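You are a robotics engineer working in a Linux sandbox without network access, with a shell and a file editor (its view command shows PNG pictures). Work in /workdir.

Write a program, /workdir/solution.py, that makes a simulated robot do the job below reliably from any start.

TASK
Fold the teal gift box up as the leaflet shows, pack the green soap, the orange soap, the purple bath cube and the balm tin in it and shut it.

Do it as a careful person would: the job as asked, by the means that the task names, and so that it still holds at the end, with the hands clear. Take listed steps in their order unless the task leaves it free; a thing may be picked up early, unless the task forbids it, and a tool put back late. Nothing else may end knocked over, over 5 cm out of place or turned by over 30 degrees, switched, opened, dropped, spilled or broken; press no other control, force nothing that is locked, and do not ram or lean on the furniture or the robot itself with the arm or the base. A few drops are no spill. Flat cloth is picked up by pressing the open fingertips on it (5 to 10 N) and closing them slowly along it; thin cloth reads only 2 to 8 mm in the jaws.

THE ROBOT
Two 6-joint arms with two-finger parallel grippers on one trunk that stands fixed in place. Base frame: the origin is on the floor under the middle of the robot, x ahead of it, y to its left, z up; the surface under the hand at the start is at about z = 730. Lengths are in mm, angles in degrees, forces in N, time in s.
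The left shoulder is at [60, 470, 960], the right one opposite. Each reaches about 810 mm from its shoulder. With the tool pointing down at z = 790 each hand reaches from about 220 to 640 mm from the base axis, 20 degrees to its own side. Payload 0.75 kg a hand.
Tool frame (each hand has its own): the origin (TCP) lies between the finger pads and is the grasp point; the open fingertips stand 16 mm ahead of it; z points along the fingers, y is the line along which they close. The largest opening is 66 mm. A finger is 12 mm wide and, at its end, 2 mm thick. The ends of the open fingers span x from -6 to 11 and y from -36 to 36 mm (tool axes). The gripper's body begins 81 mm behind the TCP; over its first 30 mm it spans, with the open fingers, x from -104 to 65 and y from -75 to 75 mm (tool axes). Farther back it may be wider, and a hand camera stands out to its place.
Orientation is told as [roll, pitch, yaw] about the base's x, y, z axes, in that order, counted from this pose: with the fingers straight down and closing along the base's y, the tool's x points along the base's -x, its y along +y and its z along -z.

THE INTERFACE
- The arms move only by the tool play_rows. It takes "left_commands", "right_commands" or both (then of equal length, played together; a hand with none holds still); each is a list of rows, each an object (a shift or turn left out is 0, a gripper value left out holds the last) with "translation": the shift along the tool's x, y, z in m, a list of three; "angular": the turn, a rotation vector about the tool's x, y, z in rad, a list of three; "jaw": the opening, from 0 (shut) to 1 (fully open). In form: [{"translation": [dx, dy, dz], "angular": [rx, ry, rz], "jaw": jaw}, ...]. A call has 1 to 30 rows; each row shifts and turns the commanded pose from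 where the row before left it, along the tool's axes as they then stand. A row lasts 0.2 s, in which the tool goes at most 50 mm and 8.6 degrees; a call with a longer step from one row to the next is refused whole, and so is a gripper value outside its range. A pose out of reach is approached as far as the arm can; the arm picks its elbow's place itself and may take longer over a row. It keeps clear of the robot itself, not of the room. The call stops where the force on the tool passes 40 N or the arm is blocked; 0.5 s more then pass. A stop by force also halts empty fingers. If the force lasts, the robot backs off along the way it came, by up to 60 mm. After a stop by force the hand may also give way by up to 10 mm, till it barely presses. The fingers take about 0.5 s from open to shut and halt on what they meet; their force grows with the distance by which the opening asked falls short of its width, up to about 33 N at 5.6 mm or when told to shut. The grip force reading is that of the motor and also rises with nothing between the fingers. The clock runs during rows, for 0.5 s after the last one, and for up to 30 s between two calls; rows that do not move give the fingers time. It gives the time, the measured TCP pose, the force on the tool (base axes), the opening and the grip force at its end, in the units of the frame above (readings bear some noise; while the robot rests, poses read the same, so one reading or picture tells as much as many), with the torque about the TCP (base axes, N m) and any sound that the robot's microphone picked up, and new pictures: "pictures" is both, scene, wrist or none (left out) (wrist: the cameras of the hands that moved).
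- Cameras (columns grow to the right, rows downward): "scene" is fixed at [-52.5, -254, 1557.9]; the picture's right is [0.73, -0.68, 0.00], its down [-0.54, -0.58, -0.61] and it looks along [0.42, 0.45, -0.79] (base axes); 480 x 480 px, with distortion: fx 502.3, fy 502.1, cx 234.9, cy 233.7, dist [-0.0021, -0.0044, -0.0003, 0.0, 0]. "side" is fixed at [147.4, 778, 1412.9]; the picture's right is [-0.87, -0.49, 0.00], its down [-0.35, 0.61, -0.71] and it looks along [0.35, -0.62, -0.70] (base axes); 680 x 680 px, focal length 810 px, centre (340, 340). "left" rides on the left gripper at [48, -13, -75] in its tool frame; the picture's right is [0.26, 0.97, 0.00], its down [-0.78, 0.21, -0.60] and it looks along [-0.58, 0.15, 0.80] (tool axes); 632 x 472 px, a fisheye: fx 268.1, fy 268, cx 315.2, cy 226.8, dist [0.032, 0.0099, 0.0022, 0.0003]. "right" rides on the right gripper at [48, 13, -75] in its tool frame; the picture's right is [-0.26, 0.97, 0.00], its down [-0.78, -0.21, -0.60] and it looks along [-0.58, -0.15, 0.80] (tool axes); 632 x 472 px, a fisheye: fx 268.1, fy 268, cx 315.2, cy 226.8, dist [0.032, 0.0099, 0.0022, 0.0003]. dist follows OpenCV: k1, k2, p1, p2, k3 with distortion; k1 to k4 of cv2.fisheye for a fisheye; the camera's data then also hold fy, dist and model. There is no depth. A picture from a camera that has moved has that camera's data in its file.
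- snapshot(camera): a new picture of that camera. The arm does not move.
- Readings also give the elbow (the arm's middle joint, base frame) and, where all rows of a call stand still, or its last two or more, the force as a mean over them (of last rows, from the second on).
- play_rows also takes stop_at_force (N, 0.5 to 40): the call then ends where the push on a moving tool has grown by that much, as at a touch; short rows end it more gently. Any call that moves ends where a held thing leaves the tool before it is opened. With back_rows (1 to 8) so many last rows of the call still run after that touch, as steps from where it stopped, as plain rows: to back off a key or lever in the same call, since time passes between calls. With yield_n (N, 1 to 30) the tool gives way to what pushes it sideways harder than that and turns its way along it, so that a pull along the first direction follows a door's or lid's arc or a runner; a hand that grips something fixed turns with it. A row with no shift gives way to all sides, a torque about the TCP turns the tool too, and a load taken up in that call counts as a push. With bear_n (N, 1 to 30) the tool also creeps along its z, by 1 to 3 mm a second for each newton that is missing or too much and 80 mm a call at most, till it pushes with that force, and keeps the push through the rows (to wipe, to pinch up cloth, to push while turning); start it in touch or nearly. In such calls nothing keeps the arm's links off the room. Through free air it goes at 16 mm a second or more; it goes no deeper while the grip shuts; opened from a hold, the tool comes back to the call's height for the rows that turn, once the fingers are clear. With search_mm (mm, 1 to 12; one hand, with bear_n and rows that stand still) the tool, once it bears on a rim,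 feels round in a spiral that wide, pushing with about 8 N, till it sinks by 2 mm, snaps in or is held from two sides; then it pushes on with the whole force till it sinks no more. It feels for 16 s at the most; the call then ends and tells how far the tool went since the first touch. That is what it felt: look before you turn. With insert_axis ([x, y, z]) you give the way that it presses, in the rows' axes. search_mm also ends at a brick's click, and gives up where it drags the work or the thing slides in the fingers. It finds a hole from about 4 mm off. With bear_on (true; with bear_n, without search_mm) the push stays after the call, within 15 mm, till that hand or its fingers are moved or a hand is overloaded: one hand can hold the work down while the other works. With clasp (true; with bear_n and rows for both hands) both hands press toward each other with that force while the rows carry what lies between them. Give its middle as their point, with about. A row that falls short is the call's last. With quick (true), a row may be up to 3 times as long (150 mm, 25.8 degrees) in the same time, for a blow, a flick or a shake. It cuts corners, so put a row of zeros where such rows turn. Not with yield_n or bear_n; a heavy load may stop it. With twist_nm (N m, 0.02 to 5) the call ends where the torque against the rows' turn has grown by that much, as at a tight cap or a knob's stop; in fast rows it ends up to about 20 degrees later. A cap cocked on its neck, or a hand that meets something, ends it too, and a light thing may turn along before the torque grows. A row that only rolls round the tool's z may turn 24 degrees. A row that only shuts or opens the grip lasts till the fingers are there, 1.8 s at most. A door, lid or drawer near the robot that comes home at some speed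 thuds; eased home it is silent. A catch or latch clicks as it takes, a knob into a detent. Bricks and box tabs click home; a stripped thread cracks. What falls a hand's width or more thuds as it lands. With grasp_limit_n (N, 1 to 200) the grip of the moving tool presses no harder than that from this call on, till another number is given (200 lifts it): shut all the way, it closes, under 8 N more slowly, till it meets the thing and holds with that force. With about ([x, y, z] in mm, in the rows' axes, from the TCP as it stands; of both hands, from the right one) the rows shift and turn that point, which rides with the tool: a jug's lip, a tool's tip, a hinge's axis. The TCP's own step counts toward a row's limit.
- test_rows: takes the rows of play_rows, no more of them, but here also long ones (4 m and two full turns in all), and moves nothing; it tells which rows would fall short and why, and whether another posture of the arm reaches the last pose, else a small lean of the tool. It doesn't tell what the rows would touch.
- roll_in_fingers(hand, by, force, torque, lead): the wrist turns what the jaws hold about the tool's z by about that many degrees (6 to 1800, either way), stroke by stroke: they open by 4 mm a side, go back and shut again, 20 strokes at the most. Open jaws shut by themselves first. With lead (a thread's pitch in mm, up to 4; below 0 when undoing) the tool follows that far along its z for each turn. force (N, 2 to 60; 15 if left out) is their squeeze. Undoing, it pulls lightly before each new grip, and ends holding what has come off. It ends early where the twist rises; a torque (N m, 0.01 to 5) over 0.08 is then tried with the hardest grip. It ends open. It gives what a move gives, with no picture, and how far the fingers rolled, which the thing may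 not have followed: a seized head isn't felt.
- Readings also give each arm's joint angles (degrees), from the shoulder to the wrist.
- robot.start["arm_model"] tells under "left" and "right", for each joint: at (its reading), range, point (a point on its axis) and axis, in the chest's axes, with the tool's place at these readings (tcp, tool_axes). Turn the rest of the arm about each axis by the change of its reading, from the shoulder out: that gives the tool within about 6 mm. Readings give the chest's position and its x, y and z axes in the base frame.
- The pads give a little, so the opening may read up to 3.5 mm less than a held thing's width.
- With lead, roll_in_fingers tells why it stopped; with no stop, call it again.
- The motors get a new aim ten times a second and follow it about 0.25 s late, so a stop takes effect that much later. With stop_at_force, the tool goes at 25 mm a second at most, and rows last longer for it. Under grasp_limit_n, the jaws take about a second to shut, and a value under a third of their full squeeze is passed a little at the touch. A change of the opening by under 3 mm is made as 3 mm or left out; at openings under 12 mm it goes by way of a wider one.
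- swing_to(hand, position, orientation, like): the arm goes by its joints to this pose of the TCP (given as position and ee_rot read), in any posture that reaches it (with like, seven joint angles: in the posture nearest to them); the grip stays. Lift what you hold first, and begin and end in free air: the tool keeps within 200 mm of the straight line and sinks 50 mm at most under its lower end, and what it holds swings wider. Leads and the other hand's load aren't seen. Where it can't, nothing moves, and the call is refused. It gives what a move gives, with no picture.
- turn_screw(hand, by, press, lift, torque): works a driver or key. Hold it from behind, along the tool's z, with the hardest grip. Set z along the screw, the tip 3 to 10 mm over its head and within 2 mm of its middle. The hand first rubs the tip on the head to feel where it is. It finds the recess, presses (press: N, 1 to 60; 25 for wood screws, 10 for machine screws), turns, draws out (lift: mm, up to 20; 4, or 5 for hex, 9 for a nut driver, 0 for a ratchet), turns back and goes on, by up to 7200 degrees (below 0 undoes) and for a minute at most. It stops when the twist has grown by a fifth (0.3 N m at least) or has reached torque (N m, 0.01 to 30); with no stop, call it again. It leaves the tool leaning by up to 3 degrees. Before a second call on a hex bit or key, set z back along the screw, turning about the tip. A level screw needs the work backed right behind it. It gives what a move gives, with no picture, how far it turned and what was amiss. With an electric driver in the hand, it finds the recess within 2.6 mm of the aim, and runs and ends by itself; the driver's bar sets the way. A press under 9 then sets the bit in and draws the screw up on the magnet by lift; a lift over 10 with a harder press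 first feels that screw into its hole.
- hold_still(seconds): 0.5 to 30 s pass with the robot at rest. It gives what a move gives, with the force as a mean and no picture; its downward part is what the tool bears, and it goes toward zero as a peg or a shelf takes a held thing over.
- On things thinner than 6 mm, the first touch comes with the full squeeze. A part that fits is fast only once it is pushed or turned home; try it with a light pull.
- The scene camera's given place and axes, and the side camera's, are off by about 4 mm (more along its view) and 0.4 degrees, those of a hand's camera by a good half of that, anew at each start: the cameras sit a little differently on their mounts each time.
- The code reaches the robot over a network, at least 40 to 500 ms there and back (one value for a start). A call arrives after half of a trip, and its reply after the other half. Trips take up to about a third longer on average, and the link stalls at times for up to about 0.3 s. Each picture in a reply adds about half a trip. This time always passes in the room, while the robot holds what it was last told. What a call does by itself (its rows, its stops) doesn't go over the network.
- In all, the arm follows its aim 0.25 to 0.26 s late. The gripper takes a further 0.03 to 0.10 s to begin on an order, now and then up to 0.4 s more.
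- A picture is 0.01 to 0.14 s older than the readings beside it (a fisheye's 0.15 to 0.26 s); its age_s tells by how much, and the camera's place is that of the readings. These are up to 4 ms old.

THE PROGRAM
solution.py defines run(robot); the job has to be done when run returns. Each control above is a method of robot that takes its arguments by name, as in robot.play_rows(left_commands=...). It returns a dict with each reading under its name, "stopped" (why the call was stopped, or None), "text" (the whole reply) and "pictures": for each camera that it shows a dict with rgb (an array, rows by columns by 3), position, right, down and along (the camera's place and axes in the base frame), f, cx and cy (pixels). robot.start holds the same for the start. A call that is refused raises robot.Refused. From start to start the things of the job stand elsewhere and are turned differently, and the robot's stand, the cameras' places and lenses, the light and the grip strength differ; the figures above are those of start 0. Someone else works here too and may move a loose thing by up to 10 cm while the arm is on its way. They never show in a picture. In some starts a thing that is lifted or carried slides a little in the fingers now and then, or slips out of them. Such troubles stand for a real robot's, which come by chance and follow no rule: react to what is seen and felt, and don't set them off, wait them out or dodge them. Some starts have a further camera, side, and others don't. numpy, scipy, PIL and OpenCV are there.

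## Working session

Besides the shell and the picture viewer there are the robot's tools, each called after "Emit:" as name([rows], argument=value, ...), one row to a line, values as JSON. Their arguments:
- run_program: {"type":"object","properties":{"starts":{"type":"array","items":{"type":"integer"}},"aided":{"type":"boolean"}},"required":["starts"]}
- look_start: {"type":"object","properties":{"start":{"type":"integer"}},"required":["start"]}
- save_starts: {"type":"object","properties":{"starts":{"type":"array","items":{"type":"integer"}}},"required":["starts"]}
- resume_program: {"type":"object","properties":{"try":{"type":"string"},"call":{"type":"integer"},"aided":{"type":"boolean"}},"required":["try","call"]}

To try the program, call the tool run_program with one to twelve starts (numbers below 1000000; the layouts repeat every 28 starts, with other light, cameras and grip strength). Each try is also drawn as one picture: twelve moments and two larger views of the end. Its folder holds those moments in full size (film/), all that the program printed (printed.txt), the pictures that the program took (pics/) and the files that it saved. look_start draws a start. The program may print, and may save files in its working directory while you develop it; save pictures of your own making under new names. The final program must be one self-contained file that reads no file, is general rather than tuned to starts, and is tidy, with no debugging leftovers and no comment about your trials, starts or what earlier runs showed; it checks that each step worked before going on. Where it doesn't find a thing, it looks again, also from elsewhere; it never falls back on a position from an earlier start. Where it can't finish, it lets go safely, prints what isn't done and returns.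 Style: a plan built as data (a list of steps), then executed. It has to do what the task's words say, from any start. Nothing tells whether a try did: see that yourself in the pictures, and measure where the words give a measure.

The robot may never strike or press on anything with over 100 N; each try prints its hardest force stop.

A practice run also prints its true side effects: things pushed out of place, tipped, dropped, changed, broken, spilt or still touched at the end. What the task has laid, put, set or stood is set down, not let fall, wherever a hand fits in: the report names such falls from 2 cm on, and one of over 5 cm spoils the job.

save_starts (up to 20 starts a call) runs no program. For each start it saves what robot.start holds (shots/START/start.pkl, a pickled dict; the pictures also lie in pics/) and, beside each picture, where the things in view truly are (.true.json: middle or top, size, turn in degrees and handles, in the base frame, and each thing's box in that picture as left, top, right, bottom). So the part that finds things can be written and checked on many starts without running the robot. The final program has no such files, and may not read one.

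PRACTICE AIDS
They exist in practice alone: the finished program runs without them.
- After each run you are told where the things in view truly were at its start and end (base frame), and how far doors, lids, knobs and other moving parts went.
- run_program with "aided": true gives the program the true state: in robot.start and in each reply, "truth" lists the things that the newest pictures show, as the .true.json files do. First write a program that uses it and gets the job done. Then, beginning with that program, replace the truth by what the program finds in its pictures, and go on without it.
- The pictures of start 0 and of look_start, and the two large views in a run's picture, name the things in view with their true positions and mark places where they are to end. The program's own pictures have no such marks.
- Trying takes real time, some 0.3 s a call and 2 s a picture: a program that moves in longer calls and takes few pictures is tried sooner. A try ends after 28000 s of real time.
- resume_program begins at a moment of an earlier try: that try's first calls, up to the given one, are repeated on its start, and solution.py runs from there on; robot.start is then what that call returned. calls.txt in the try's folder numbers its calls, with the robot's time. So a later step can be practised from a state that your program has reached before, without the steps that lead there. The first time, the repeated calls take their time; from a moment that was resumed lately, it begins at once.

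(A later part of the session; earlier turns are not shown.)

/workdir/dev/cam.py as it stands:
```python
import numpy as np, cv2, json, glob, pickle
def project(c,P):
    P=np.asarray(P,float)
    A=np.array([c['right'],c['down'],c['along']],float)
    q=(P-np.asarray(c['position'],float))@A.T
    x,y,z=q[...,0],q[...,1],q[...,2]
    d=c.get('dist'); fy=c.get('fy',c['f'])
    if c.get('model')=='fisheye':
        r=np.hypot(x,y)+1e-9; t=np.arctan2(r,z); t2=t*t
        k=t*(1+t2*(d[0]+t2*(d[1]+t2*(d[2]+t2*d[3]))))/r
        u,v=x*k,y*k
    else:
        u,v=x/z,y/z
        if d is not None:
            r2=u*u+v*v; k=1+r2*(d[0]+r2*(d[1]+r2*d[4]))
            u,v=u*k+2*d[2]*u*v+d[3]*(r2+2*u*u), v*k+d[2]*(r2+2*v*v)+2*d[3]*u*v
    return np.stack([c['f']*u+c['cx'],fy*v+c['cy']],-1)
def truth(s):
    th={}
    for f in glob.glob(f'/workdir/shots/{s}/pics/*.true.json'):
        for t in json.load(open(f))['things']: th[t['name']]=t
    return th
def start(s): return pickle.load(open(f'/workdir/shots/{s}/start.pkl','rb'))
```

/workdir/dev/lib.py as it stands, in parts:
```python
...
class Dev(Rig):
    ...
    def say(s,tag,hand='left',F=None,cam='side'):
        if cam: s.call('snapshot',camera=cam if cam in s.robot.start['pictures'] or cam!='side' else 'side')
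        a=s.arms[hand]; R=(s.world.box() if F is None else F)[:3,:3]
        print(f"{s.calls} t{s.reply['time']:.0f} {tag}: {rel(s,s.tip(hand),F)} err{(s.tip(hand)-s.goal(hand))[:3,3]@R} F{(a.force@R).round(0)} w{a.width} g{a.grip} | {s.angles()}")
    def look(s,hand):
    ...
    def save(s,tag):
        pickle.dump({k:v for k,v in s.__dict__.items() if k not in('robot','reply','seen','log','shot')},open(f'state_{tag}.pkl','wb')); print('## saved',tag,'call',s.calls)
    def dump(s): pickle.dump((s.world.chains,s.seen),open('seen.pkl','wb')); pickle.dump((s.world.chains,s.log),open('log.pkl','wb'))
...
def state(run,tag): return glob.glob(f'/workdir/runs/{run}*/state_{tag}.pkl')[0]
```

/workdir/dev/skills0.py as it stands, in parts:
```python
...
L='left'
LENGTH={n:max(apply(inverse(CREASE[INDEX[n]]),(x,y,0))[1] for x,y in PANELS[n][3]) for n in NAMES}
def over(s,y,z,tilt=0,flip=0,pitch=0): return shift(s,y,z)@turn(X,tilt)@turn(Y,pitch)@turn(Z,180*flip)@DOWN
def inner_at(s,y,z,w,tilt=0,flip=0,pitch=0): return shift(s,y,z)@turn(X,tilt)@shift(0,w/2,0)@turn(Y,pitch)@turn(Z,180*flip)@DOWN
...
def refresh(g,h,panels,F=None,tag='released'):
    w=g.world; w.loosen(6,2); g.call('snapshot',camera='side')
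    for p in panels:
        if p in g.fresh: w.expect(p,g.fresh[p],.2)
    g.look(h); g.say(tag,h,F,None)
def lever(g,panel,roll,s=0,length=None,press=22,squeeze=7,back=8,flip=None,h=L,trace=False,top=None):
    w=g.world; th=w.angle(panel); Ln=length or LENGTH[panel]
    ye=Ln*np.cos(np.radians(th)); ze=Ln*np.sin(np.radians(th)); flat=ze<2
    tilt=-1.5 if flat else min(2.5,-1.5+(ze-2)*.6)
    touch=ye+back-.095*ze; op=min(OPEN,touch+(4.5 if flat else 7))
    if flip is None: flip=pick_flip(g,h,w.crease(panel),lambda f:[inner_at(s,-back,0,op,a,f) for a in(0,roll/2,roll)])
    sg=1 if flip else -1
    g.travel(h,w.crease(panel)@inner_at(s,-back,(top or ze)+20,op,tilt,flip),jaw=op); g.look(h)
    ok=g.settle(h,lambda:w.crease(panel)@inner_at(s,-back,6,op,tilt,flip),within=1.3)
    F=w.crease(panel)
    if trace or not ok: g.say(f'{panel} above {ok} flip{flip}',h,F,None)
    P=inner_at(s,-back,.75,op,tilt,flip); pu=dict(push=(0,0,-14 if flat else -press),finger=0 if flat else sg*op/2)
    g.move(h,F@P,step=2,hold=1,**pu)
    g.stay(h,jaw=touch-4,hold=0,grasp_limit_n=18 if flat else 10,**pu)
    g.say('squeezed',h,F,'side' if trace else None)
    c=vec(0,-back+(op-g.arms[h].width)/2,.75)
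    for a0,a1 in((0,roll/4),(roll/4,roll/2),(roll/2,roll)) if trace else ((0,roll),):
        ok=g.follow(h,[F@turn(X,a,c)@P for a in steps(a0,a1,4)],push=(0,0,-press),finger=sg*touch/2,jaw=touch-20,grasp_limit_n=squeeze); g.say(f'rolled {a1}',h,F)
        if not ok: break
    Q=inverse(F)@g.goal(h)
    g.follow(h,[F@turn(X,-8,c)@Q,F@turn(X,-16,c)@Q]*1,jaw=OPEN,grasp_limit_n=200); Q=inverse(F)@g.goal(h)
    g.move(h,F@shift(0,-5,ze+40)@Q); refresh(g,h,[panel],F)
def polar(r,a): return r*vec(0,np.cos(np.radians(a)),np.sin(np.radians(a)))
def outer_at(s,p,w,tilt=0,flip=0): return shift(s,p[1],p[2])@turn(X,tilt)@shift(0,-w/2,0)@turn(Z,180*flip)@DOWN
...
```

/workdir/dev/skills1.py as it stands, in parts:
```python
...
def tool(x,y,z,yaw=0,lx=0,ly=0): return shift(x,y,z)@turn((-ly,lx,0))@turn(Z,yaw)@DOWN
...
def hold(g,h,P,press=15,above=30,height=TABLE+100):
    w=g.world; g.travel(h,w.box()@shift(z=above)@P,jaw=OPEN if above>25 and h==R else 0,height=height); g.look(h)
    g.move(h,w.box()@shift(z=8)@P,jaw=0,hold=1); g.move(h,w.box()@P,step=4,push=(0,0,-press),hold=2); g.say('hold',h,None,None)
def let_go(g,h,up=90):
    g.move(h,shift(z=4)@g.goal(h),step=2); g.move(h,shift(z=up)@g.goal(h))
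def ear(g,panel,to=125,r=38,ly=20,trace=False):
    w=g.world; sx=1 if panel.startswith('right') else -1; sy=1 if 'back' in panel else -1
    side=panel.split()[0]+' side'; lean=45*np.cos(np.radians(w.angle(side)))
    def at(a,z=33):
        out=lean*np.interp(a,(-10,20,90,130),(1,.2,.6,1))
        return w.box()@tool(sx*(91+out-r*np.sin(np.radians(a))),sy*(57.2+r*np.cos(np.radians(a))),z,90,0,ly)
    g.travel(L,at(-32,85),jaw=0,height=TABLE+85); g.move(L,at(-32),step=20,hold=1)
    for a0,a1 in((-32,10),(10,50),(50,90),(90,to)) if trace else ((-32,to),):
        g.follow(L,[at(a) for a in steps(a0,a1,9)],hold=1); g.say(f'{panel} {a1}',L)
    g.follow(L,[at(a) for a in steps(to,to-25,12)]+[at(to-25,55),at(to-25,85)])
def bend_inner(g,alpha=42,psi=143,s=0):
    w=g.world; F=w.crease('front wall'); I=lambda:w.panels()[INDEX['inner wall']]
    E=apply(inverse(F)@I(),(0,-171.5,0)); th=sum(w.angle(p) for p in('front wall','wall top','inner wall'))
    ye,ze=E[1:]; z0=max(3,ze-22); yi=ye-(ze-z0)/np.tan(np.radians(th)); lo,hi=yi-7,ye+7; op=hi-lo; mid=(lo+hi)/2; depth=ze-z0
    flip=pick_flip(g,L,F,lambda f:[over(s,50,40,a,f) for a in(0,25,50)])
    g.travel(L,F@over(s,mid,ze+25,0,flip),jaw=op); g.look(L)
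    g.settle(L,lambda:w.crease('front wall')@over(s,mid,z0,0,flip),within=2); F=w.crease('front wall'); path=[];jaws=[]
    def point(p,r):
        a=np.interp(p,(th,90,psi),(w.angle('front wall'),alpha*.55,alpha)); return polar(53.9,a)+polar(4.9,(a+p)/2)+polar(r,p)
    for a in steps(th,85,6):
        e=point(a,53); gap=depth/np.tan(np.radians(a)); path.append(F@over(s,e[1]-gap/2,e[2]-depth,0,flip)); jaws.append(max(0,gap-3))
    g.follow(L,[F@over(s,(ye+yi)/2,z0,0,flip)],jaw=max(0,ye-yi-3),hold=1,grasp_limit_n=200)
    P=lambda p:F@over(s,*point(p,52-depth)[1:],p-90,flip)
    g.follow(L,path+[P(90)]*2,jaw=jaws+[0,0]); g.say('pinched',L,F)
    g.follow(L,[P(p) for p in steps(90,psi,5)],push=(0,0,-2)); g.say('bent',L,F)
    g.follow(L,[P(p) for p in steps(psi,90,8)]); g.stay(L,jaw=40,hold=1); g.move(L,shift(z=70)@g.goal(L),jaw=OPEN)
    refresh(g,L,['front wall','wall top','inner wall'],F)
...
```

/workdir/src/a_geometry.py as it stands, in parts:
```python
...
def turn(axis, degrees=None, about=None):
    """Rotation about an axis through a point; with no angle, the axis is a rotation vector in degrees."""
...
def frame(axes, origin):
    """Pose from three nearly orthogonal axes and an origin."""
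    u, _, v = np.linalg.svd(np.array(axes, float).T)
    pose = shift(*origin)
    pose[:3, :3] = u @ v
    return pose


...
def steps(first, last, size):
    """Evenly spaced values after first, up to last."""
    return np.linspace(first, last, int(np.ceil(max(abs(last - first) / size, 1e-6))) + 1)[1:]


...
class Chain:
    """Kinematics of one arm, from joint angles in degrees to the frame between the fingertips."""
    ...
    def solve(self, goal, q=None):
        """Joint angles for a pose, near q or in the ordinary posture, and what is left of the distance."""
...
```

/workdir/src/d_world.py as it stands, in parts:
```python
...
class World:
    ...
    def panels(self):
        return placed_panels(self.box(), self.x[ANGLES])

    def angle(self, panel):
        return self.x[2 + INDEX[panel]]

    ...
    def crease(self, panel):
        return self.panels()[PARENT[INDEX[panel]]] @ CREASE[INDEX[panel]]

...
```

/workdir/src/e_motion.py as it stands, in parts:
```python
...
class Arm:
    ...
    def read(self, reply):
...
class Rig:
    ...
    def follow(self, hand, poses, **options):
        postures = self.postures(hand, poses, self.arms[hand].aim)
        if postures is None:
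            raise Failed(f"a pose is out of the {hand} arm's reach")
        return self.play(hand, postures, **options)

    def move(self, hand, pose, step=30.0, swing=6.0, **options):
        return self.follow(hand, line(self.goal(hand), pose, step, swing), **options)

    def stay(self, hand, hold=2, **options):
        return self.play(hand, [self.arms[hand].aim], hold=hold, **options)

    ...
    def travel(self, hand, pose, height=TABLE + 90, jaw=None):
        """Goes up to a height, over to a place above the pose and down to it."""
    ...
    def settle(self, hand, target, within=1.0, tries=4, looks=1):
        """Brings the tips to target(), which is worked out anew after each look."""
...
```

Emit:
resume_program(try="018_start19", call=151, aided=true)

```text
start 19: the program ran to its end; ended at 341 s after 77 calls; force stops 0; side effects: none; picture: runs/019_start19/film.png
truly, at the start (base frame, mm): teal gift box middle [380.0, 225.0, 731.0], turned -8.0 degrees; green soap middle [463.0, -88.0, 747.0], turned -146.0 degrees; teal gift box inside top [380.0, 226.0, 732.0], turned -8.0 degrees; orange soap middle [346.0, -58.0, 747.0], turned -153.0 degrees; purple bath cube middle [388.0, -131.0, 747.0], turned -144.0 degrees; balm tin middle [421.0, -15.0, 747.0], turned -150.0 degrees; teal gift box front wall middle [368.0, 139.0, 731.0], turned to -0.0 degrees (shut 90.0, open 0.0); teal gift box wall top middle [364.0, 110.0, 731.0], turned to -0.0 degrees (shut 90.0, open 0.0); teal gift box inner wall middle [360.0, 81.0, 731.0], turned to 0.0 degrees (shut 90.0, open 0.0); teal gift box right front ear middle [485.0, 123.0, 731.0], turned to -0.0 degrees (shut 90.0, open 0.0); teal gift box right side middle [497.0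, 209.0, 731.0], turned to -0.0 degrees (shut 90.0, open 0.0); teal gift box left front ear middle [251.0, 155.0, 731.0], turned to -0.0 degrees (shut 90.0, open 0.0); teal gift box left side middle [263.0, 241.0, 731.0], turned to -0.0 degrees (shut 90.0, open 0.0); teal gift box back wall middle [392.0, 311.0, 731.0], turned to -0.0 degrees (shut 90.0, open 0.0); bamboo soap board middle [404.0, -73.0, 734.0], turned -150.0 degrees; teal gift box right back ear middle [508.0, 294.0, 731.0], turned to 0.0 degrees (shut 90.0, open 0.0)
truly, at the end (base frame, mm): teal gift box middle [390.0, 246.0, 731.0], turned -2.0 degrees; green soap middle [463.0, -88.0, 747.0], turned -146.0 degrees; teal gift box inside top [391.0, 248.0, 732.0], turned -2.0 degrees; orange soap middle [346.0, -58.0, 747.0], turned -153.0 degrees; purple bath cube middle [388.0, -131.0, 747.0], turned -144.0 degrees; balm tin middle [421.0, -15.0, 747.0], turned -150.0 degrees; teal gift box back wall middle [394.0, 333.0, 731.0], turned to -0.0 degrees (shut 90.0, open 0.0); teal gift box right back ear middle [489.0, 328.0, 757.0], turned to -1.3 degrees (shut 90.0, open 0.0); teal gift box left back ear middle [296.0, 336.0, 757.0], turned to -0.9 degrees (shut 90.0, open 0.0); teal gift box right side middle [485.0, 243.0, 758.0], turned to 82.3 degrees (shut 90.0, open 0.0); teal gift box left side middle [293.0, 250.0, 757.0], turned to 77.0 degrees (shut 90.0, open 0.0); teal gift box lid middle [397.0, 416.0, 731.0], turned to 0.0 degrees (shut 90.0, open 0.0); bamboo soap board middle [404.0, -73.0, 734.0], turned -150.0 degrees; teal gift box front wall middle [387.0, 160.0, 731.0], turned to -0.0 degrees (shut 90.0, open 0.0); teal gift box right front ear middle [482.0, 156.0,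 757.0], turned to -1.3 degrees (shut 90.0, open 0.0); teal gift box left front ear middle [290.0, 164.0, 757.0], turned to 0.0 degrees (shut 90.0, open 0.0)
truly, parts that move: teal gift box front wall turns from 90 (shut) to 0 (open) degrees: -0 at the start, -2.8 to 1.1 on the way, -0 at the end; teal gift box wall top turns from 90 (shut) to 0 (open) degrees: -0 at the start, -0.2 to 0.9 on the way, -0.2 at the end; teal gift box inner wall turns from 90 (shut) to 0 (open) degrees: 0 at the start, 0 to 1.1 on the way, 0.2 at the end; teal gift box right front ear turns from 90 (shut) to 0 (open) degrees: -0 at the start, -9.6 to 3.3 on the way, -1.3 at the end; teal gift box right side turns from 90 (shut) to 0 (open) degrees: -0 at the start, -0 to 146.4 on the way, 82.3 at the end; teal gift box left front ear turns from 90 (shut) to 0 (open) degrees: -0 at the start, -1.2 to 5.3 on the way, 0 at the end; teal gift box left side turns from 90 (shut) to 0 (open) degrees: -0 at the start, -0.1 to 136.5 on the way, 77 at the end; teal gift box back wall turns from 90 (shut) to 0 (open) degrees: -0 at the start, -4.9 to 0.7 on the way, -0 at the end
87.3 90.5 31.3] [ 0.4 20.6 89.7] err[-0.2 -4.1 -1.7] F[12. -1. -5.] w0.0 g19.7 | rs=101 (ls=73) lfe=-1 rbe=8 (lbe=-1) box 390 247 731 y-2 t0
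190 t285 right back ear 50: [65.8 78.1 34.4] [-0.2 20.3 89.6] err[ 1.4 -3.5  1.4] F[12. -1. -3.] w0.0 g20.0 | rs=131 (ls=73) rfe=-1 lfe=-1 rbe=7 (lbe=-1) fw=1 bw=-5 lid=4 box 390 247 733 y-2 t1
192 t287 right back ear 90: [58.2 53.4 34.5] [-0.3 20.3 89.8] err[ 1.2 -3.8  1.5] F[-7.  3.  4.] w0.0 g20.5 | rs=139 (ls=73) rfe=-1 lfe=-1 rbe=-2 (lbe=-1) box 390 247 731 y-2 t0
194 t289 right back ear 125: [64.9 31.6 33. ] [ 0.4 20.2 89.6] err[-1.4 -3.8 -0. ] F[-9.  3.  4.] w0.0 g20.3 | rs=134 (ls=73) rfe=-1 lfe=-1 rbe=-1 (lbe=-1) box 390 247 731 y-2 t0
199 t297 right front ear 10: [ 85.4 -95.6  29.9] [ 0.2 19.9 89.6] err[-2.1 -1.  -3.1] F[12. -7. -6.] w0.0 g19.6 | rs=109 ls=73 rfe=3 lfe=-1 rbe=-1 (lbe=-1) box 390 247 731 y-2 t0
201 t299 right front ear 50: [ 64.5 -82.7  32.3] [-0.2 19.9 90. ] err[ 0.1 -1.  -0.7] F[11. -7. -4.] w0.0 g20.2 | rs=134 ls=73 rfe=3 lfe=-1 rbe=-1 (lbe=-1) fw=-2 wt=1 iw=1 bw=1 box 390 247 732 y-2 t1
203 t301 right front ear 90: [ 56.9 -60.7  34. ] [-0.  20.2 89.8] err[-0.2 -3.5  1. ] F[11. -7. -3.] w0.0 g20.2 | rs=139 ls=73 rfe=-2 lfe=-1 rbe=-1 (lbe=-1) box 389 247 731 y-2 t0
205 t302 right front ear 125: [ 65.9 -37.2  33.4] [ 0.3 20.1 90. ] err[-0.4 -1.8  0.4] F[-10.   4.   3.] w0.0 g20.2 | rs=131 ls=73 rfe=-1 lfe=-1 rbe=-1 (lbe=-1) box 388 247 731 y-2 t0
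210 t313 left back ear 125: [-72.9  33.4  35.2] [-0.2 20.3 89.6] err[-0.3 -2.   2.2] F[ 8. -2. -5.] w0.0 g20.2 | (rs=131) ls=123 rfe=-1 lfe=-1 (rbe=-1) box 390 247 731 y-2 t0
215 t321 left front ear 10: [-91.8 -94.3  32.9] [-0.  19.9 89.9] err[-1.1  0.3 -0.1] F[-7.  5.  2.] w0.0 g20.8 | rs=82 ls=101 rfe=-1 lfe=5 (rbe=-1) box 391 247 731 y-2 t0
217 t323 left front ear 50: [-69.1 -82.6  33.7] [-0.1 20.  89.5] err[-2.2 -1.   0.7] F[-8.  3.  3.] w0.0 g20.1 | rs=82 ls=128 rfe=-1 lfe=5 (rbe=-1) fw=-3 wt=1 iw=1 bw=1 box 391 247 732 y-2 t1
219 t325 left front ear 90: [-61.7 -58.8  33.9] [ 0.1 20.  89.6] err[-0.7 -1.6  0.9] F[ 6. -6. -6.] w0.0 g20.3 | rs=82 ls=136 rfe=-1 (rbe=-1) lbe=-1 box 391 247 731 y-2 t0
221 t327 left front ear 125: [-73.1 -36.6  34.2] [-0.2 20.1 89.6] err[-0.4 -1.2  1.2] F[ 6. -6. -5.] w0.0 g20.3 | rs=82 ls=124 rfe=-1 (rbe=-1) lbe=-1 box 391 247 731 y-2 t0
225 t335 released: [  1.9  59.7 151.2] [  0.1   0.2 -89.7] err[0.5 3.4 0.7] F[-1.  1. -6.] w65.9 g0.0 | (rs=82) ls=77 rfe=-1 rbe=-1 lbe=-1 box 391 247 731 y-2 t0
## saved d call 228
```

```bash
cd /workdir && head -12 runs/019_start19/printed.txt | cut -c1-200; python3 - <<'E'
s=open('dev/skills1.py').read()
a=s.index('def ear('); b=s.index('def bend_inner')
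s=s[:a]+'''def ear(g,panel,to=135,r=33,depth=20,trace=False):
    w=g.world; sx=1 if panel.startswith('right') else -1; sy=1 if 'back' in panel else -1
    side=panel.split()[0]+' side'; th=w.angle(panel)
    def at(a,d=depth):
        S=w.panels()[INDEX[side]]; C=CREASE[INDEX[panel]]
        P=frame([(0,-1,0),(0,0,-sx*-1),(-sx,0,0)],(sx*(143.5-d),sy*(57.2+r),0)); 
        P=frame([(0,-1,0),np.cross((-sx,0,0),(0,-1,0)),(-sx,0,0)],(sx*(143.5-d),sy*(57.2+r),0))
        return S@turn(C[:3,0],a,C[:3,3])@P
    g.travel(L,at(th,-25),jaw=26,height=TABLE+85); g.look(L); g.move(L,at(th,-5)); g.settle(L,lambda:at(th),within=2,looks=0)
    g.stay(L,jaw=0,hold=0); g.say('pinched',L,None,'side' if trace else None)
    for a0,a1 in((th,40),(40,90),(90,to)) if trace else ((th,to),):
        g.follow(L,[at(a) for a in steps(a0,a1,7)],hold=1); g.say(f'{panel} {a1}',L)
    rest=.55*to-2
    g.follow(L,[at(a) for a in steps(to,rest,8)]); g.stay(L,jaw=22,hold=0); g.move(L,at(rest,-30)); g.say('let go',L)
'''+s[b:]
s=s.replace("        P=frame([(0,-1,0),(0,0,-sx*-1),(-sx,0,0)],(sx*(143.5-d),sy*(57.2+r),0)); \n","")
open('dev/skills1.py','w').write(s)
E
cat > solution.py <<'E'
import sys; sys.path.insert(0,'/workdir/dev')
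from skills1 import *
def run(robot):
    g=Dev(robot,state('019','c')); w=g.world
    try:
        ear(g,'right back ear',trace=True); ear(g,'right front ear',trace=True); ear(g,'left back ear')
        g.travel(L,w.box()@tool(0,100,130,90),jaw=OPEN); let_go(g,R,40); hold(g,R,tool(35,-160,.75,0,0,-35),height=TABLE+40)
        ear(g,'left front ear',trace=True)
        g.travel(L,w.box()@tool(0,60,150,-90),jaw=OPEN); refresh(g,L,[])
        let_go(g,R); g.travel(R,tool(330,-170,900,0),jaw=OPEN); g.save('d')
        for i in range(3):
            if w.angle('inner wall')+w.angle('wall top')<19: lever(g,'inner wall',50,back=8.5)
        g.save('e')
        bend_inner(g); g.save('f')
    finally: g.dump()
E
sed -i 's/def refresh(g,h,panels,F=None,tag=.released.):/def refresh(g,h,panels,F=None,tag="released"):\n    panels=NAMES/' dev/skills0.py
sed -i 's/w=g.world; th=w.angle(panel); Ln=length or LENGTH\[panel\]/w=g.world; th=w.angle(panel)+(w.angle("wall top")*1.1 if panel=="inner wall" else 0); Ln=length or LENGTH[panel]; crease=lambda:w.crease(panel) if panel!="inner wall" else w.box()@CREASE[INDEX[panel]]/' dev/skills0.py
python3 - <<'E'
s=open('/workdir/dev/skills0.py').read()
a=s.index('def lever'); b=s.index('def polar'); body=s[a:b]; head,rest=body.split('\n',2)[:2],body.split('\n',2)[2]
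s=s[:a]+'\n'.join(head)+'\n'+rest.replace('w.crease(panel)','crease()')+s[b:]
s=s.replace("LENGTH={n:","LENGTH={n:").replace("def over(s,y","LENGTH['inner wall']=53.1\ndef over(s,y")
open('/workdir/dev/skills0.py','w').write(s)
E
python3 dev/mock.py 19 runs/019_start19/state_c.pkl 2>&1| cut -c1-110 | tail -30
```

```text
resumed 151
slide (385, 240) [398.8 240.6  -1.1] rs=82 ls=73 lfe=-1 lbe=-1 box 402 250 731 y-1 t0
slide (385, 240) [386.6 236.1  -1.6] rs=81 ls=73 lfe=-1 lbe=-1 box 390 247 731 y-2 t0
  look 176 right 186 [388.2 241.1  -1.4] ([390.0, 247.0, 731.0], -2.0, 0)
  look 178 right 155 [388.2 241.4  -1.6] ([390.0, 247.0, 731.0], -2.0, 0)
  look 180 right 124 [388.1 241.3  -1.5] ([390.0, 247.0, 731.0], -2.0, 0)
184 t278 hold: [ -55.6 -161.1    3.5] [ 30.  -11.2  -3.2] err[-0.6 -1.1  2.8] F[-2. -7. 21.] w0.0 g20.7 | (rs=81) ls=73 lfe=-1 lbe=-1 box 390 247 731 y-2 t0
## saved c call 184
188 t283 right back ear 10: [87.3 90.5 31.3] [ 0.4 20.6 89.7] err[-0.2 -4.1 -1.7] F[12. -1. -5.] w0.0 g19.7 | rs=101 (ls=73) lfe=-1 rbe=8 (lbe=-1) box 390 247 731 y-2 t0
190 t285 right back ear 50: [65.8 78.1 34.4] [-0.2 20.3 89.6] err[ 1.4 -3.5  1.4] F[12. -1. -3.] w0.0 g20.0 | rs=131 (ls=73) rfe=-1 lfe=-1 rbe=7 (lbe=-1) fw=1 bw=-5 lid=4 box 390 247 733 y-2 t1
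192 t287 right back ear 90: [58.2 53.4 34.5] [-0.3 20.3 89.8] err[ 1.2 -3.8  1.5] F[-7.  3.  4.] w0.0 g20.5 | rs=139 (ls=73) rfe=-1 lfe=-1 rbe=-2 (lbe=-1) box 390 247 731 y-2 t0
194 t289 right back ear 125: [64.9 31.6 33. ] [ 0.4 20.2 89.6] err[-1.4 -3.8 -0. ] F[-9.  3.  4.] w0.0 g20.3 | rs=134 (ls=73) rfe=-1 lfe=-1 rbe=-1 (lbe=-1) box 390 247 731 y-2 t0
resumed 184
192 t8 pinched: [95.6 89.7 31.3] [ 8.7  0.1 89.3] err[-0.6 -0.5 -0.8] F[0. 0. 0.] w0.0 g0.0 | (rs=81) (ls=73) 
194 t10 right back ear 40: [79.9 80.  48.5] [  5.6  -4.1 130. ] err[ 5.  -2.4 13.1] F[0. 0. 0.] w0.0 g0.0 | (r
Traceback (most recent call last):
  File "/workdir/dev/mock.py", line 39, in <module>
    runpy.run_path('/workdir/solution.py')['run'](m)
    ~~~~~~~~~~~~~~~~~~~~~~~~~~~~~~~~~~~~~~~~~~~~~^^^
  File "/workdir/solution.py", line 6, in run
    ear(g,'right back ear',trace=True); ear(g,'right front ear',trace=True); ear(g,'left back ear')
    ~~~^^^^^^^^^^^^^^^^^^^^^^^^^^^^^^^
  File "/workdir/dev/skills1.py", line 33, in ear
    g.follow(L,[at(a) for a in steps(a0,a1,7)],hold=1); g.say(f'{panel} {a1}',L)
    ~~~~~~~~^^^^^^^^^^^^^^^^^^^^^^^^^^^^^^^^^^^^^^^^^^
  File "/workdir/src/e_motion.py", line 124, in follow
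    raise Failed(f"a pose is out of the {hand} arm's reach")
lib.Failed: a pose is out of the left arm's reach
```

```bash
cd /workdir && sed -i 's/P=frame(\[(0,-1,0),np.cross((-sx,0,0),(0,-1,0)),(-sx,0,0)\]/P=frame([(0,sx*sy,0),np.cross((-sx,0,0),(0,sx*sy,0)),(-sx,0,0)]/' dev/skills1.py && sed -i 's/tool(35,-160,.75,0,0,-35)/tool(74,-162,.75,0,-5,-33)/' solution.py && python3 dev/mock.py 19 runs/019_start19/state_c.pkl 2>&1| cut -c1-110 | tail -32
```

```text
resumed 184
192 t12 pinched: [95.6 89.7 31.3] [ -8.7  -0.1 -90.7] err[-0.6 -0.5 -0.8] F[0. 0. 0.] w0.0 g0.0 | (rs=81) (ls=
194 t14 right back ear 40: [79.8 79.9 48.4] [ -5.6   4.1 -50. ] err[ 4.9 -2.6 13.1] F[0. 0. 0.] w0.0 g0.0 | (r
196 t16 right back ear 90: [64.8 55.5 38.7] [0.  8.5 0.2] err[ 1.6 -1.7  1.7] F[0. 0. 0.] w0.0 g0.0 | (rs=81) 
198 t18 right back ear 135: [74.2 32.1 37.3] [ 6.1  6.  45.5] err[ 1.4 -1.8  1.7] F[0. 0. 0.] w0.0 g0.0 | (rs=
202 t22 let go: [ 79.4  69.1 102.2] [ -2.4   6.3 -17.3] err[ 7.1  1.8 15.9] F[0. 0. 0.] w22.0 g0.0 | (rs=81) (
208 t30 pinched: [ 95.4 -90.8  31.4] [ 8.7 -0.1 90.5] err[-0.8 -0.6 -0.7] F[0. 0. 0.] w0.0 g0.0 | (rs=81) (ls=
210 t32 right front ear 40: [ 79.4 -85.8  50.9] [ 4.9  5.3 50.1] err[ 4.5 -3.3 15.6] F[0. 0. 0.] w0.0 g0.0 | (
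212 t35 right front ear 90: [ 70.2 -56.6  51.8] [-0.8  7.   0.2] err[ 7.   0.6 14.8] F[0. 0. 0.] w0.0 g0.0 | (
214 t37 right front ear 135: [ 76.9 -31.2  37.6] [ -5.8   6.  -45.1] err[4.1 2.7 1.9] F[0. 0. 0.] w0.0 g0.0 | 
218 t41 let go: [ 79.6 -66.5 104.3] [ 1.4  6.8 18.4] err[ 7.4  0.8 18. ] F[0. 0. 0.] w22.0 g0.0 | (rs=81) (ls=
Traceback (most recent call last):
  File "/workdir/dev/mock.py", line 39, in <module>
    runpy.run_path('/workdir/solution.py')['run'](m)
    ~~~~~~~~~~~~~~~~~~~~~~~~~~~~~~~~~~~~~~~~~~~~~^^^
  File "/workdir/solution.py", line 6, in run
    ear(g,'right back ear',trace=True); ear(g,'right front ear',trace=True); ear(g,'left back ear')
                                                                             ~~~^^^^^^^^^^^^^^^^^^^
  File "/workdir/dev/skills1.py", line 30, in ear
    g.travel(L,at(th,-25),jaw=26,height=TABLE+85); g.look(L); g.move(L,at(th,-5)); g.settle(L,lambda:at(th),wi
                                                                                   ~~~~~~~~^^^^^^^^^^^^^^^^^^^
  File "/workdir/src/e_motion.py", line 176, in settle
    self.move(hand, target(), step=10, hold=2)
    ~~~~~~~~~^^^^^^^^^^^^^^^^^^^^^^^^^^^^^^^^^
  File "/workdir/src/e_motion.py", line 128, in move
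    return self.follow(hand, line(self.goal(hand), pose, step, swing), **options)
           ~~~~~~~~~~~^^^^^^^^^^^^^^^^^^^^^^^^^^^^^^^^^^^^^^^^^^^^^^^^^^^^^^^^^^^
  File "/workdir/src/e_motion.py", line 124, in follow
    raise Failed(f"a pose is out of the {hand} arm's reach")
lib.Failed: a pose is out of the left arm's reach
```

```bash
cd /workdir/dev && cat > t3.py <<'E'
from skills1 import *
from cam import start
d=start(19); ch=Chain(d['arm_model']['left'],vec(*d['chest position']))
print('q5 (q2,q3) by r and outward tilt, tip z=760')
for r in(200,240,280,320,360,400,450,500,550,600,650,700):
    row=[]
    for t in(-50,-30,-15,0,15,30,45,60):
        q,e=ch.solve(tool(60+r,470,760,0,-t,0)); row.append(f'{q[4]:4.0f}({q[1]:3.0f},{q[2]:3.0f})' if e<.5 else '      --     ')
    print(r,' '.join(row))
E
python3 t3.py
```

```text
q5 (q2,q3) by r and outward tilt, tip z=760
200   77( 37,115)   57( 23,129)   41( 14,141)   23(  6,152)    1(  1,163)  -31(  8,173)  -85( 42,179) -135( 81,174)
240   83( 41,105)   62( 27,120)   45( 18,132)   26( 10,144)    4(  6,155)  -24(  9,165)  -65( 28,172) -111( 60,171)
280   90( 46, 95)   67( 32,111)   50( 22,123)   30( 15,135)    8( 10,147)  -19( 11,158)  -53( 23,165)  -93( 47,166)
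320   96( 51, 83)   73( 37,100)   54( 27,114)   34( 19,127)   12( 14,139)  -14( 14,150)  -45( 22,157)  -80( 40,160)
360  104( 57, 69)   79( 42, 89)   59( 32,104)   39( 24,117)   16( 19,130)   -9( 17,141)  -38( 23,150)  -70( 36,153)
400  114( 66, 50)   86( 48, 76)   65( 38, 93)   43( 29,108)   21( 23,121)   -4( 21,133)  -32( 25,142)  -61( 35,146)
450       --        96( 58, 55)   73( 46, 77)   50( 36, 94)   27( 29,109)    2( 26,122)  -24( 28,131)  -52( 36,136)
500       --            --        83( 56, 56)   58( 44, 79)   33( 36, 96)    9( 32,110)  -17( 32,120)  -44( 38,126)
550       --            --            --        68( 53, 59)   41( 43, 81)   15( 38, 97)  -10( 37,108)  -36( 42,115)
600       --            --            --        87( 73, 21)   50( 53, 62)   23( 45, 82)   -3( 43, 95)  -28( 46,102)
650       --            --            --            --        66( 69, 30)   33( 54, 63)    6( 50, 79)  -20( 51, 88)
700       --            --            --            --            --        48( 69, 33)   16( 59, 60)  -10( 59, 72)
```

```bash
cd /workdir && python3 - <<'E'
s=open('dev/skills1.py').read()
s=s.replace("""        return S@turn(C[:3,0],a,C[:3,3])@P
""","""        T=S@turn(C[:3,0],a,C[:3,3])@P; up=w.crease(side); U=turn(up[:3,0],84-w.angle(side),up[:3,3])@T
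        if a==th: U[:3,3]=T[:3,3]
        return U
""")
open('dev/skills1.py','w').write(s)
E
python3 dev/mock.py 19 runs/019_start19/state_c.pkl 2>&1| cut -c1-110 | tail -22
```

```text
269 t111 rolled 50: [13.4  0.1 -5.6] [-44.8   1.6 179.2] err[ 13.4 -14.7 -27.9] F[0. 0. 0.] w41.59559276646493
273 t113 released: [-2.4 15.7 66.8] [ -33.2   -0.8 -180. ] err[-2.4  0.7 10.7] F[0. 0. 0.] w66.0 g0.0 | (rs=81
279 t119 squeezed: [  8.7  17.1 -16.4] [   3.     1.6 -179.9] err[  8.7  -7.4 -16.3] F[0. 0. 0.] w57.595592766
281 t123 rolled 50: [13.1  0.3 -5.4] [-44.9   1.5 179.2] err[ 13.1 -14.6 -27.7] F[0. 0. 0.] w41.59559276646493
285 t125 released: [-2.6 15.8 67. ] [ -33.2   -0.8 -180. ] err[-2.6  0.8 10.8] F[0. 0. 0.] w66.0 g0.0 | (rs=81
291 t131 squeezed: [  8.6  17.2 -16.2] [   3.     1.6 -179.9] err[  8.6  -7.3 -16.1] F[0. 0. 0.] w57.595592766
293 t135 rolled 50: [13.   0.4 -5.2] [-44.9   1.5 179.2] err[ 13.  -14.5 -27.5] F[0. 0. 0.] w41.59559276646493
297 t137 released: [-2.7 15.9 67.2] [ -33.2   -0.8 -180. ] err[-2.7  0.9 11. ] F[0. 0. 0.] w66.0 g0.0 | (rs=81
## saved e call 297
Traceback (most recent call last):
  File "/workdir/dev/mock.py", line 39, in <module>
    runpy.run_path('/workdir/solution.py')['run'](m)
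    ~~~~~~~~~~~~~~~~~~~~~~~~~~~~~~~~~~~~~~~~~~~~~^^^
  File "/workdir/solution.py", line 14, in run
    bend_inner(g); g.save('f')
    ~~~~~~~~~~^^^
  File "/workdir/dev/skills1.py", line 43, in bend_inner
    g.travel(L,F@over(s,mid,ze+25,0,flip),jaw=op); g.look(L)
    ~~~~~~~~^^^^^^^^^^^^^^^^^^^^^^^^^^^^^^^^^^^^^
  File "/workdir/src/e_motion.py", line 150, in travel
    raise Failed(f"a pose is out of the {hand} arm's reach")
lib.Failed: a pose is out of the left arm's reach
```

Emit:
resume_program(try="019_start19", call=184, aided=true)

```text
start 19: the program ran to its end; ended at 461 s after 127 calls; force stops 0; side effects: none; picture: runs/020_start19/film.png
truly, at the start (base frame, mm): teal gift box middle [380.0, 225.0, 731.0], turned -8.0 degrees; green soap middle [463.0, -88.0, 747.0], turned -146.0 degrees; teal gift box inside top [380.0, 226.0, 732.0], turned -8.0 degrees; orange soap middle [346.0, -58.0, 747.0], turned -153.0 degrees; purple bath cube middle [388.0, -131.0, 747.0], turned -144.0 degrees; balm tin middle [421.0, -15.0, 747.0], turned -150.0 degrees; teal gift box front wall middle [368.0, 139.0, 731.0], turned to -0.0 degrees (shut 90.0, open 0.0); teal gift box wall top middle [364.0, 110.0, 731.0], turned to -0.0 degrees (shut 90.0, open 0.0); teal gift box inner wall middle [360.0, 81.0, 731.0], turned to 0.0 degrees (shut 90.0, open 0.0); teal gift box right front ear middle [485.0, 123.0, 731.0], turned to -0.0 degrees (shut 90.0, open 0.0); teal gift box right side middle [497.0, 209.0, 731.0], turned to -0.0 degrees (shut 90.0, open 0.0); teal gift box left front ear middle [251.0, 155.0, 731.0], turned to -0.0 degrees (shut 90.0, open 0.0); teal gift box left side middle [263.0, 241.0, 731.0], turned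 to -0.0 degrees (shut 90.0, open 0.0); teal gift box back wall middle [392.0, 311.0, 731.0], turned to -0.0 degrees (shut 90.0, open 0.0); bamboo soap board middle [404.0, -73.0, 734.0], turned -150.0 degrees; teal gift box right back ear middle [508.0, 294.0, 731.0], turned to 0.0 degrees (shut 90.0, open 0.0)
truly, at the end (base frame, mm): teal gift box middle [385.0, 253.0, 731.0], turned 0.0 degrees; green soap middle [463.0, -88.0, 747.0], turned -146.0 degrees; teal gift box inside top [385.0, 254.0, 732.0], turned 0.0 degrees; orange soap middle [346.0, -58.0, 747.0], turned -153.0 degrees; purple bath cube middle [388.0, -131.0, 747.0], turned -144.0 degrees; balm tin middle [421.0, -15.0, 747.0], turned -150.0 degrees; teal gift box inner wall middle [385.0, 121.0, 754.0], turned to 55.7 degrees (shut 90.0, open 0.0); teal gift box right front ear middle [452.0, 185.0, 761.0], turned to 69.2 degrees (shut 90.0, open 0.0); teal gift box left front ear middle [313.0, 185.0, 764.0], turned to 68.4 degrees (shut 90.0, open 0.0); teal gift box wall top middle [385.0, 137.0, 731.0], turned to 2.9 degrees (shut 90.0, open 0.0); teal gift box front wall middle [385.0, 166.0, 731.0], turned to 0.0 degrees (shut 90.0, open 0.0); teal gift box right side middle [480.0, 253.0, 758.0], turned to 82.9 degrees (shut 90.0, open 0.0); teal gift box left side middle [287.0, 253.0, 757.0], turned to 73.6 degrees (shut 90.0, open 0.0); bamboo soap board middle [404.0, -73.0, 734.0], turned -150.0 degrees; teal gift box right back ear middle [453.0, 320.0, 761.0], turned to 68.3 degrees (shut 90.0, open 0.0); teal gift box left back ear middle [313.0, 321.0, 764.0], turned to 68.9 degrees (shut 90.0, open 0.0)
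truly, parts that move: teal gift box front wall turns from 90 (shut) to 0 (open) degrees: -0 at the start, -3 to 10 on the way, 0 at the end; teal gift box wall top turns from 90 (shut) to 0 (open) degrees: -0 at the start, -0.2 to 13.3 on the way, 2.9 at the end; teal gift box inner wall turns from 90 (shut) to 0 (open) degrees: 0 at the start, 0 to 110.6 on the way, 55.7 at the end; teal gift box right front ear turns from 90 (shut) to 0 (open) degrees: -0 at the start, -1.7 to 134.7 on the way, 69.2 at the end; teal gift box right side turns from 90 (shut) to 0 (open) degrees: -0 at the start, -0 to 83.9 on the way, 82.9 at the end; teal gift box left front ear turns from 90 (shut) to 0 (open) degrees: -0 at the start, -2.2 to 133 on the way, 68.4 at the end; teal gift box left side turns from 90 (shut) to 0 (open) degrees: -0 at the start, -0 to 86.9 on the way, 73.6 at the end; teal gift box back wall turns from 90 (shut) to 0 (open) degrees: -0 at the start, -1 to 5.5 on the way, -0 at the end
e=133 (rbe=70) lbe=70 fw=-2 wt=1 iw=1 bw=-1 box 387 245 733 y-1 t0
258 t382 let go: [-68.2 -66.7  85.5] [  1.9  -5.8 -18.2] err[0.1 0.6 0.1] F[-1.  2. -7.] w21.8 g0.1 | rs=83 ls=74 rfe=69 lfe=68 (rbe=70) lbe=70 fw=-1 box 387 245 732 y-1 t0
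261 t386 released: [  7.1  60.  152.9] [ -0.   -0.2 -91.4] err[0.5 2.3 2.4] F[-2.  0. -6.] w65.5 g0.0 | rs=83 (ls=74) rfe=69 lfe=68 rbe=70 lbe=70 fw=-1 box 387 245 732 y-1 t0
## saved d call 264
271 t404 inner wall above False flip1: [ 2.2 22.3  1.5] [  2.    0.4 179.9] err[ 2.2 -2.1 -3.6] F[ 1. -4. -4.] w65.5 g0.0 | rs=83 ls=74 rfe=69 lfe=68 rbe=70 lbe=70 fw=-1 box 387 245 731 y-1 t0
273 t408 squeezed: [ 2.  23.1 -0.4] [  1.8   0.3 180. ] err[ 2.  -1.4 -0.3] F[ 1. -2. 13.] w61.4 g10.6 | rs=83 ls=74 rfe=69 lfe=68 rbe=70 lbe=70 fw=-1 box 387 245 731 y-1 t0
275 t411 rolled 50: [ 2.8  8.7 17.2] [-46.6  -0.5 179.2] err[ 2.5 -5.8 -7.2] F[-3.  1. 16.] w40.7 g0.0 | rs=83 ls=74 rfe=69 lfe=68 rbe=69 lbe=70 iw=3 box 387 245 731 y-2 t0
279 t413 released: [-1.6 16.8 64.9] [ -33.3   -0.6 -180. ] err[-1.8  1.5  6.5] F[-8.  7. -6.] w65.9 g0.0 | rs=83 ls=74 rfe=69 lfe=68 rbe=69 lbe=70 wt=2 iw=3 box 386 247 731 y-1 t0
286 t423 inner wall above False flip1: [-0.7 23.9  7.8] [  -0.4   -0.2 -179.9] err[-0.7 -0.6  1.5] F[-1.  1.  4.] w65.9 g0.0 | rs=83 ls=74 rfe=69 lfe=68 rbe=69 lbe=70 wt=2 iw=3 box 386 247 731 y-1 t0
288 t430 squeezed: [ 0.8 21.3  1.2] [  -0.2    0.5 -179.7] err[ 0.8 -3.2  0.2] F[ 2. -4. 33.] w63.6 g9.8 | rs=83 ls=74 rfe=69 lfe=68 rbe=69 lbe=70 wt=2 iw=3 box 386 247 731 y-1 t0
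290 t434 rolled 50: [ 0.1  9.8 23.7] [ -49.2   -0.6 -180. ] err[ 0.2 -2.8 -1.5] F[-5.  2. 24.] w56.2 g5.1 | rs=83 ls=74 rfe=69 lfe=68 rbe=69 lbe=70 wt=9 iw=52 box 386 247 731 y-1 t0
294 t436 released: [ 1.4 12.9 62.5] [-35.    0.2 179.8] err[ 1.6 -0.9 -1.7] F[-7.  7. -6.] w65.9 g0.1 | rs=83 ls=74 rfe=69 lfe=68 rbe=69 lbe=70 wt=3 iw=23 box 386 247 731 y0 t0
## saved e call 294
304 t452 pinched: [-1.3 51.9 56.8] [ -0.3  -0.1 179.8] err[-1.3 -0.3 -0.1] F[-10.  10.  -4.] w0.7 g26.0 | rs=83 ls=74 rfe=68 lfe=67 rbe=68 lbe=69 fw=10 wt=13 iw=63 bw=4 box 388 253 737 y-1 t5
306 t455 bent: [ 0.3 14.2 59.8] [ -52.8   -0.  -179.9] err[ 0.4 -0.  -0.2] F[-2.  2.  4.] w0.7 g26.1 | rs=83 ls=74 rfe=69 lfe=70 rbe=68 lbe=69 fw=10 wt=13 iw=111 bw=6 box 386 265 743 y-1 t8
311 t460 released: [  1.1  53.3 128.9] [ -0.    0.  179.8] err[1.2 1.  1.2] F[ 2. -0. -6.] w65.9 g0.0 | rs=83 ls=74 rfe=69 lfe=68 rbe=68 lbe=69 wt=3 iw=56 (bw=6) box 385 253 731 y0 t0
## saved f call 311
```

```bash
cd /workdir && cut -c1-215 runs/020_start19/printed.txt | head -32
```

```text
resumed 184
193 t292 pinched: [94.2 90.2 30.3] [ -6.4   0.1 -90.7] err[-2.  -0.  -1.8] F[-3. -0.  2.] w0.7 g25.7 | rs=83 (ls=73) lfe=-1 rbe=-1 (lbe=-1) box 390 247 731 y-2 t0
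195 t294 right back ear 40: [73.2 82.4 34.2] [ -5.    4.2 -50.7] err[-0.2 -0.3 -0.8] F[11. -5. -6.] w0.7 g25.7 | rs=84 (ls=73) lfe=-1 rbe=39 (lbe=-1) fw=-2 wt=1 iw=1 box 391 246 733 y-2 t0
197 t297 right back ear 90: [60.5 56.2 37.1] [-0.   6.5 -0.5] err[-1.1 -1.1  1.1] F[-12.   4.   2.] w0.7 g26.2 | rs=84 (ls=73) lfe=-1 rbe=89 (lbe=-1) fw=-2 wt=1 iw=1 bw=-1 box 392 246 733 y-3 t0
199 t299 right back ear 135: [69.3 32.  36.2] [ 4.5  4.6 44.9] err[-1.9 -1.9  1.4] F[-11.   2.   2.] w0.7 g25.9 | rs=84 (ls=73) lfe=-1 rbe=135 (lbe=-1) fw=-2 wt=1 iw=1 bw=-1 box 391 246 733 y-2 t0
203 t304 let go: [69.7 71.2 85.2] [ -1.7   5.9 -17.5] err[ 1.3  3.9 -0.1] F[-2. -0. -5.] w21.8 g0.1 | rs=83 (ls=73) lfe=-1 rbe=70 (lbe=-1) fw=-1 box 392 246 731 y-3 t0
210 t314 pinched: [ 93.7 -90.4  31.7] [ 6.4 -0.2 90.8] err[-1.8 -0.2 -0.6] F[ 5. -3.  3.] w1.1 g26.2 | rs=83 ls=73 rfe=-2 lfe=-1 rbe=70 (lbe=-1) box 393 246 731 y-3 t0
212 t316 right front ear 40: [ 72.2 -83.7  34. ] [ 4.9  3.9 50.3] err[-1.3 -0.6 -0.8] F[ 12. -10.  -2.] w1.1 g26.4 | rs=83 ls=73 rfe=39 lfe=-1 rbe=70 (lbe=-1) box 393 246 731 y-3 t0
214 t319 right front ear 90: [ 60.6 -58.3  35.7] [ 0.1  6.5 -0.1] err[-1.1 -0.8 -0.2] F[ 9. -9. -3.] w0.7 g26.1 | rs=84 ls=73 rfe=89 lfe=-1 rbe=70 (lbe=-1) box 393 246 731 y-3 t0
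216 t322 right front ear 135: [ 70.7 -34.5  35.5] [ -4.5   4.5 -45.3] err[-0.5 -0.6  0.7] F[-14.   5.   2.] w0.7 g26.1 | rs=84 ls=73 rfe=135 lfe=-1 rbe=70 (lbe=-1) fw=-1 box 393 246 731 y-3 t0
220 t326 let go: [ 69.8 -64.4  83.7] [ 2.5  6.2 18.5] err[ 1.4  2.8 -1.6] F[ 1. -1. -6.] w21.8 g0.0 | rs=83 ls=73 rfe=69 lfe=-1 rbe=70 (lbe=-1) fw=-1 box 393 246 732 y-3 t0
228 t338 pinched: [-98.   88.8  31.5] [-6.4  0.6 91. ] err[ 3.1 -1.4  0.6] F[ 3. -1.  3.] w1.1 g26.0 | (rs=83) ls=73 rfe=69 lfe=-1 (rbe=70) lbe=-1 fw=-1 box 393 246 732 y-3 t0
230 t343 left back ear 135: [-75.   41.3  33.9] [  4.7  -2.8 -45.8] err[-4.6  7.1 -1.4] F[-1.  7. 10.] w1.1 g25.8 | (rs=83) ls=87 rfe=69 lfe=-1 rbe=70 lbe=136 box 391 247 731 y-2 t0
234 t347 let go: [-72.7  68.9  85.7] [-1.6 -5.3 17.2] err[-4.3  1.6  0.3] F[-1.  1. -8.] w21.8 g0.1 | (rs=83) ls=74 rfe=69 lfe=-1 rbe=70 lbe=70 box 392 247 731 y-3 t0
241 t359 hold: [  73.5 -164.3    2.7] [32.9 -4.5 -1.2] err[-0.5 -2.3  2. ] F[-7. -9. 22.] w0.0 g20.3 | rs=83 (ls=74) rfe=69 (lfe=-1) rbe=70 lbe=70 box 391 246 731 y-3 t0
248 t370 pinched: [-97.8 -89.6  30.7] [  6.2   0.1 -91.5] err[ 2.9  0.6 -0.3] F[-0.  2.  2.] w1.1 g26.2 | rs=83 ls=83 rfe=69 lfe=-2 (rbe=70) lbe=70 box 391 246 731 y-3 t0
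250 t372 left front ear 40: [-72.5 -82.   35.1] [  4.6  -3.8 -50.4] err[1.  0.5 0.9] F[-2.  5. -1.] w0.7 g25.5 | rs=83 ls=84 rfe=69 lfe=40 (rbe=70) lbe=70 fw=-2 wt=1 iw=1 bw=-1 box 391 246 733 y-3 t0
252 t375 left front ear 90: [-61.1 -56.6  36.6] [-0.1 -6.1 -0.1] err[0.6 0.6 1. ] F[ 8. -8. -5.] w0.7 g25.7 | rs=83 ls=84 rfe=69 lfe=89 (rbe=70) lbe=70 fw=-2 wt=1 iw=1 box 388 245 733 y-2 t0
254 t377 left front ear 135: [-71.9 -31.7  35.5] [-3.9 -4.4 44.8] err[-0.7  2.2  0.8] F[ 6. -5. -5.] w0.7 g25.5 | rs=83 ls=84 rfe=69 lfe=133 (rbe=70) lbe=70 fw=-2 wt=1 iw=1 bw=-1 box 387 245 733 y-1 t0
258 t382 let go: [-68.2 -66.7  85.5] [  1.9  -5.8 -18.2] err[0.1 0.6 0.1] F[-1.  2. -7.] w21.8 g0.1 | rs=83 ls=74 rfe=69 lfe=68 (rbe=70) lbe=70 fw=-1 box 387 245 732 y-1 t0
261 t386 released: [  7.1  60.  152.9] [ -0.   -0.2 -91.4] err[0.5 2.3 2.4] F[-2.  0. -6.] w65.5 g0.0 | rs=83 (ls=74) rfe=69 lfe=68 rbe=70 lbe=70 fw=-1 box 387 245 732 y-1 t0
## saved d call 264
271 t404 inner wall above False flip1: [ 2.2 22.3  1.5] [  2.    0.4 179.9] err[ 2.2 -2.1 -3.6] F[ 1. -4. -4.] w65.5 g0.0 | rs=83 ls=74 rfe=69 lfe=68 rbe=70 lbe=70 fw=-1 box 387 245 731 y-1 t0
273 t408 squeezed: [ 2.  23.1 -0.4] [  1.8   0.3 180. ] err[ 2.  -1.4 -0.3] F[ 1. -2. 13.] w61.4 g10.6 | rs=83 ls=74 rfe=69 lfe=68 rbe=70 lbe=70 fw=-1 box 387 245 731 y-1 t0
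275 t411 rolled 50: [ 2.8  8.7 17.2] [-46.6  -0.5 179.2] err[ 2.5 -5.8 -7.2] F[-3.  1. 16.] w40.7 g0.0 | rs=83 ls=74 rfe=69 lfe=68 rbe=69 lbe=70 iw=3 box 387 245 731 y-2 t0
279 t413 released: [-1.6 16.8 64.9] [ -33.3   -0.6 -180. ] err[-1.8  1.5  6.5] F[-8.  7. -6.] w65.9 g0.0 | rs=83 ls=74 rfe=69 lfe=68 rbe=69 lbe=70 wt=2 iw=3 box 386 247 731 y-1 t0
286 t423 inner wall above False flip1: [-0.7 23.9  7.8] [  -0.4   -0.2 -179.9] err[-0.7 -0.6  1.5] F[-1.  1.  4.] w65.9 g0.0 | rs=83 ls=74 rfe=69 lfe=68 rbe=69 lbe=70 wt=2 iw=3 box 386 247 731 y-1 t0
288 t430 squeezed: [ 0.8 21.3  1.2] [  -0.2    0.5 -179.7] err[ 0.8 -3.2  0.2] F[ 2. -4. 33.] w63.6 g9.8 | rs=83 ls=74 rfe=69 lfe=68 rbe=69 lbe=70 wt=2 iw=3 box 386 247 731 y-1 t0
290 t434 rolled 50: [ 0.1  9.8 23.7] [ -49.2   -0.6 -180. ] err[ 0.2 -2.8 -1.5] F[-5.  2. 24.] w56.2 g5.1 | rs=83 ls=74 rfe=69 lfe=68 rbe=69 lbe=70 wt=9 iw=52 box 386 247 731 y-1 t0
294 t436 released: [ 1.4 12.9 62.5] [-35.    0.2 179.8] err[ 1.6 -0.9 -1.7] F[-7.  7. -6.] w65.9 g0.1 | rs=83 ls=74 rfe=69 lfe=68 rbe=69 lbe=70 wt=3 iw=23 box 386 247 731 y0 t0
## saved e call 294
304 t452 pinched: [-1.3 51.9 56.8] [ -0.3  -0.1 179.8] err[-1.3 -0.3 -0.1] F[-10.  10.  -4.] w0.7 g26.0 | rs=83 ls=74 rfe=68 lfe=67 rbe=68 lbe=69 fw=10 wt=13 iw=63 bw=4 box 388 253 737 y-1 t5
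```

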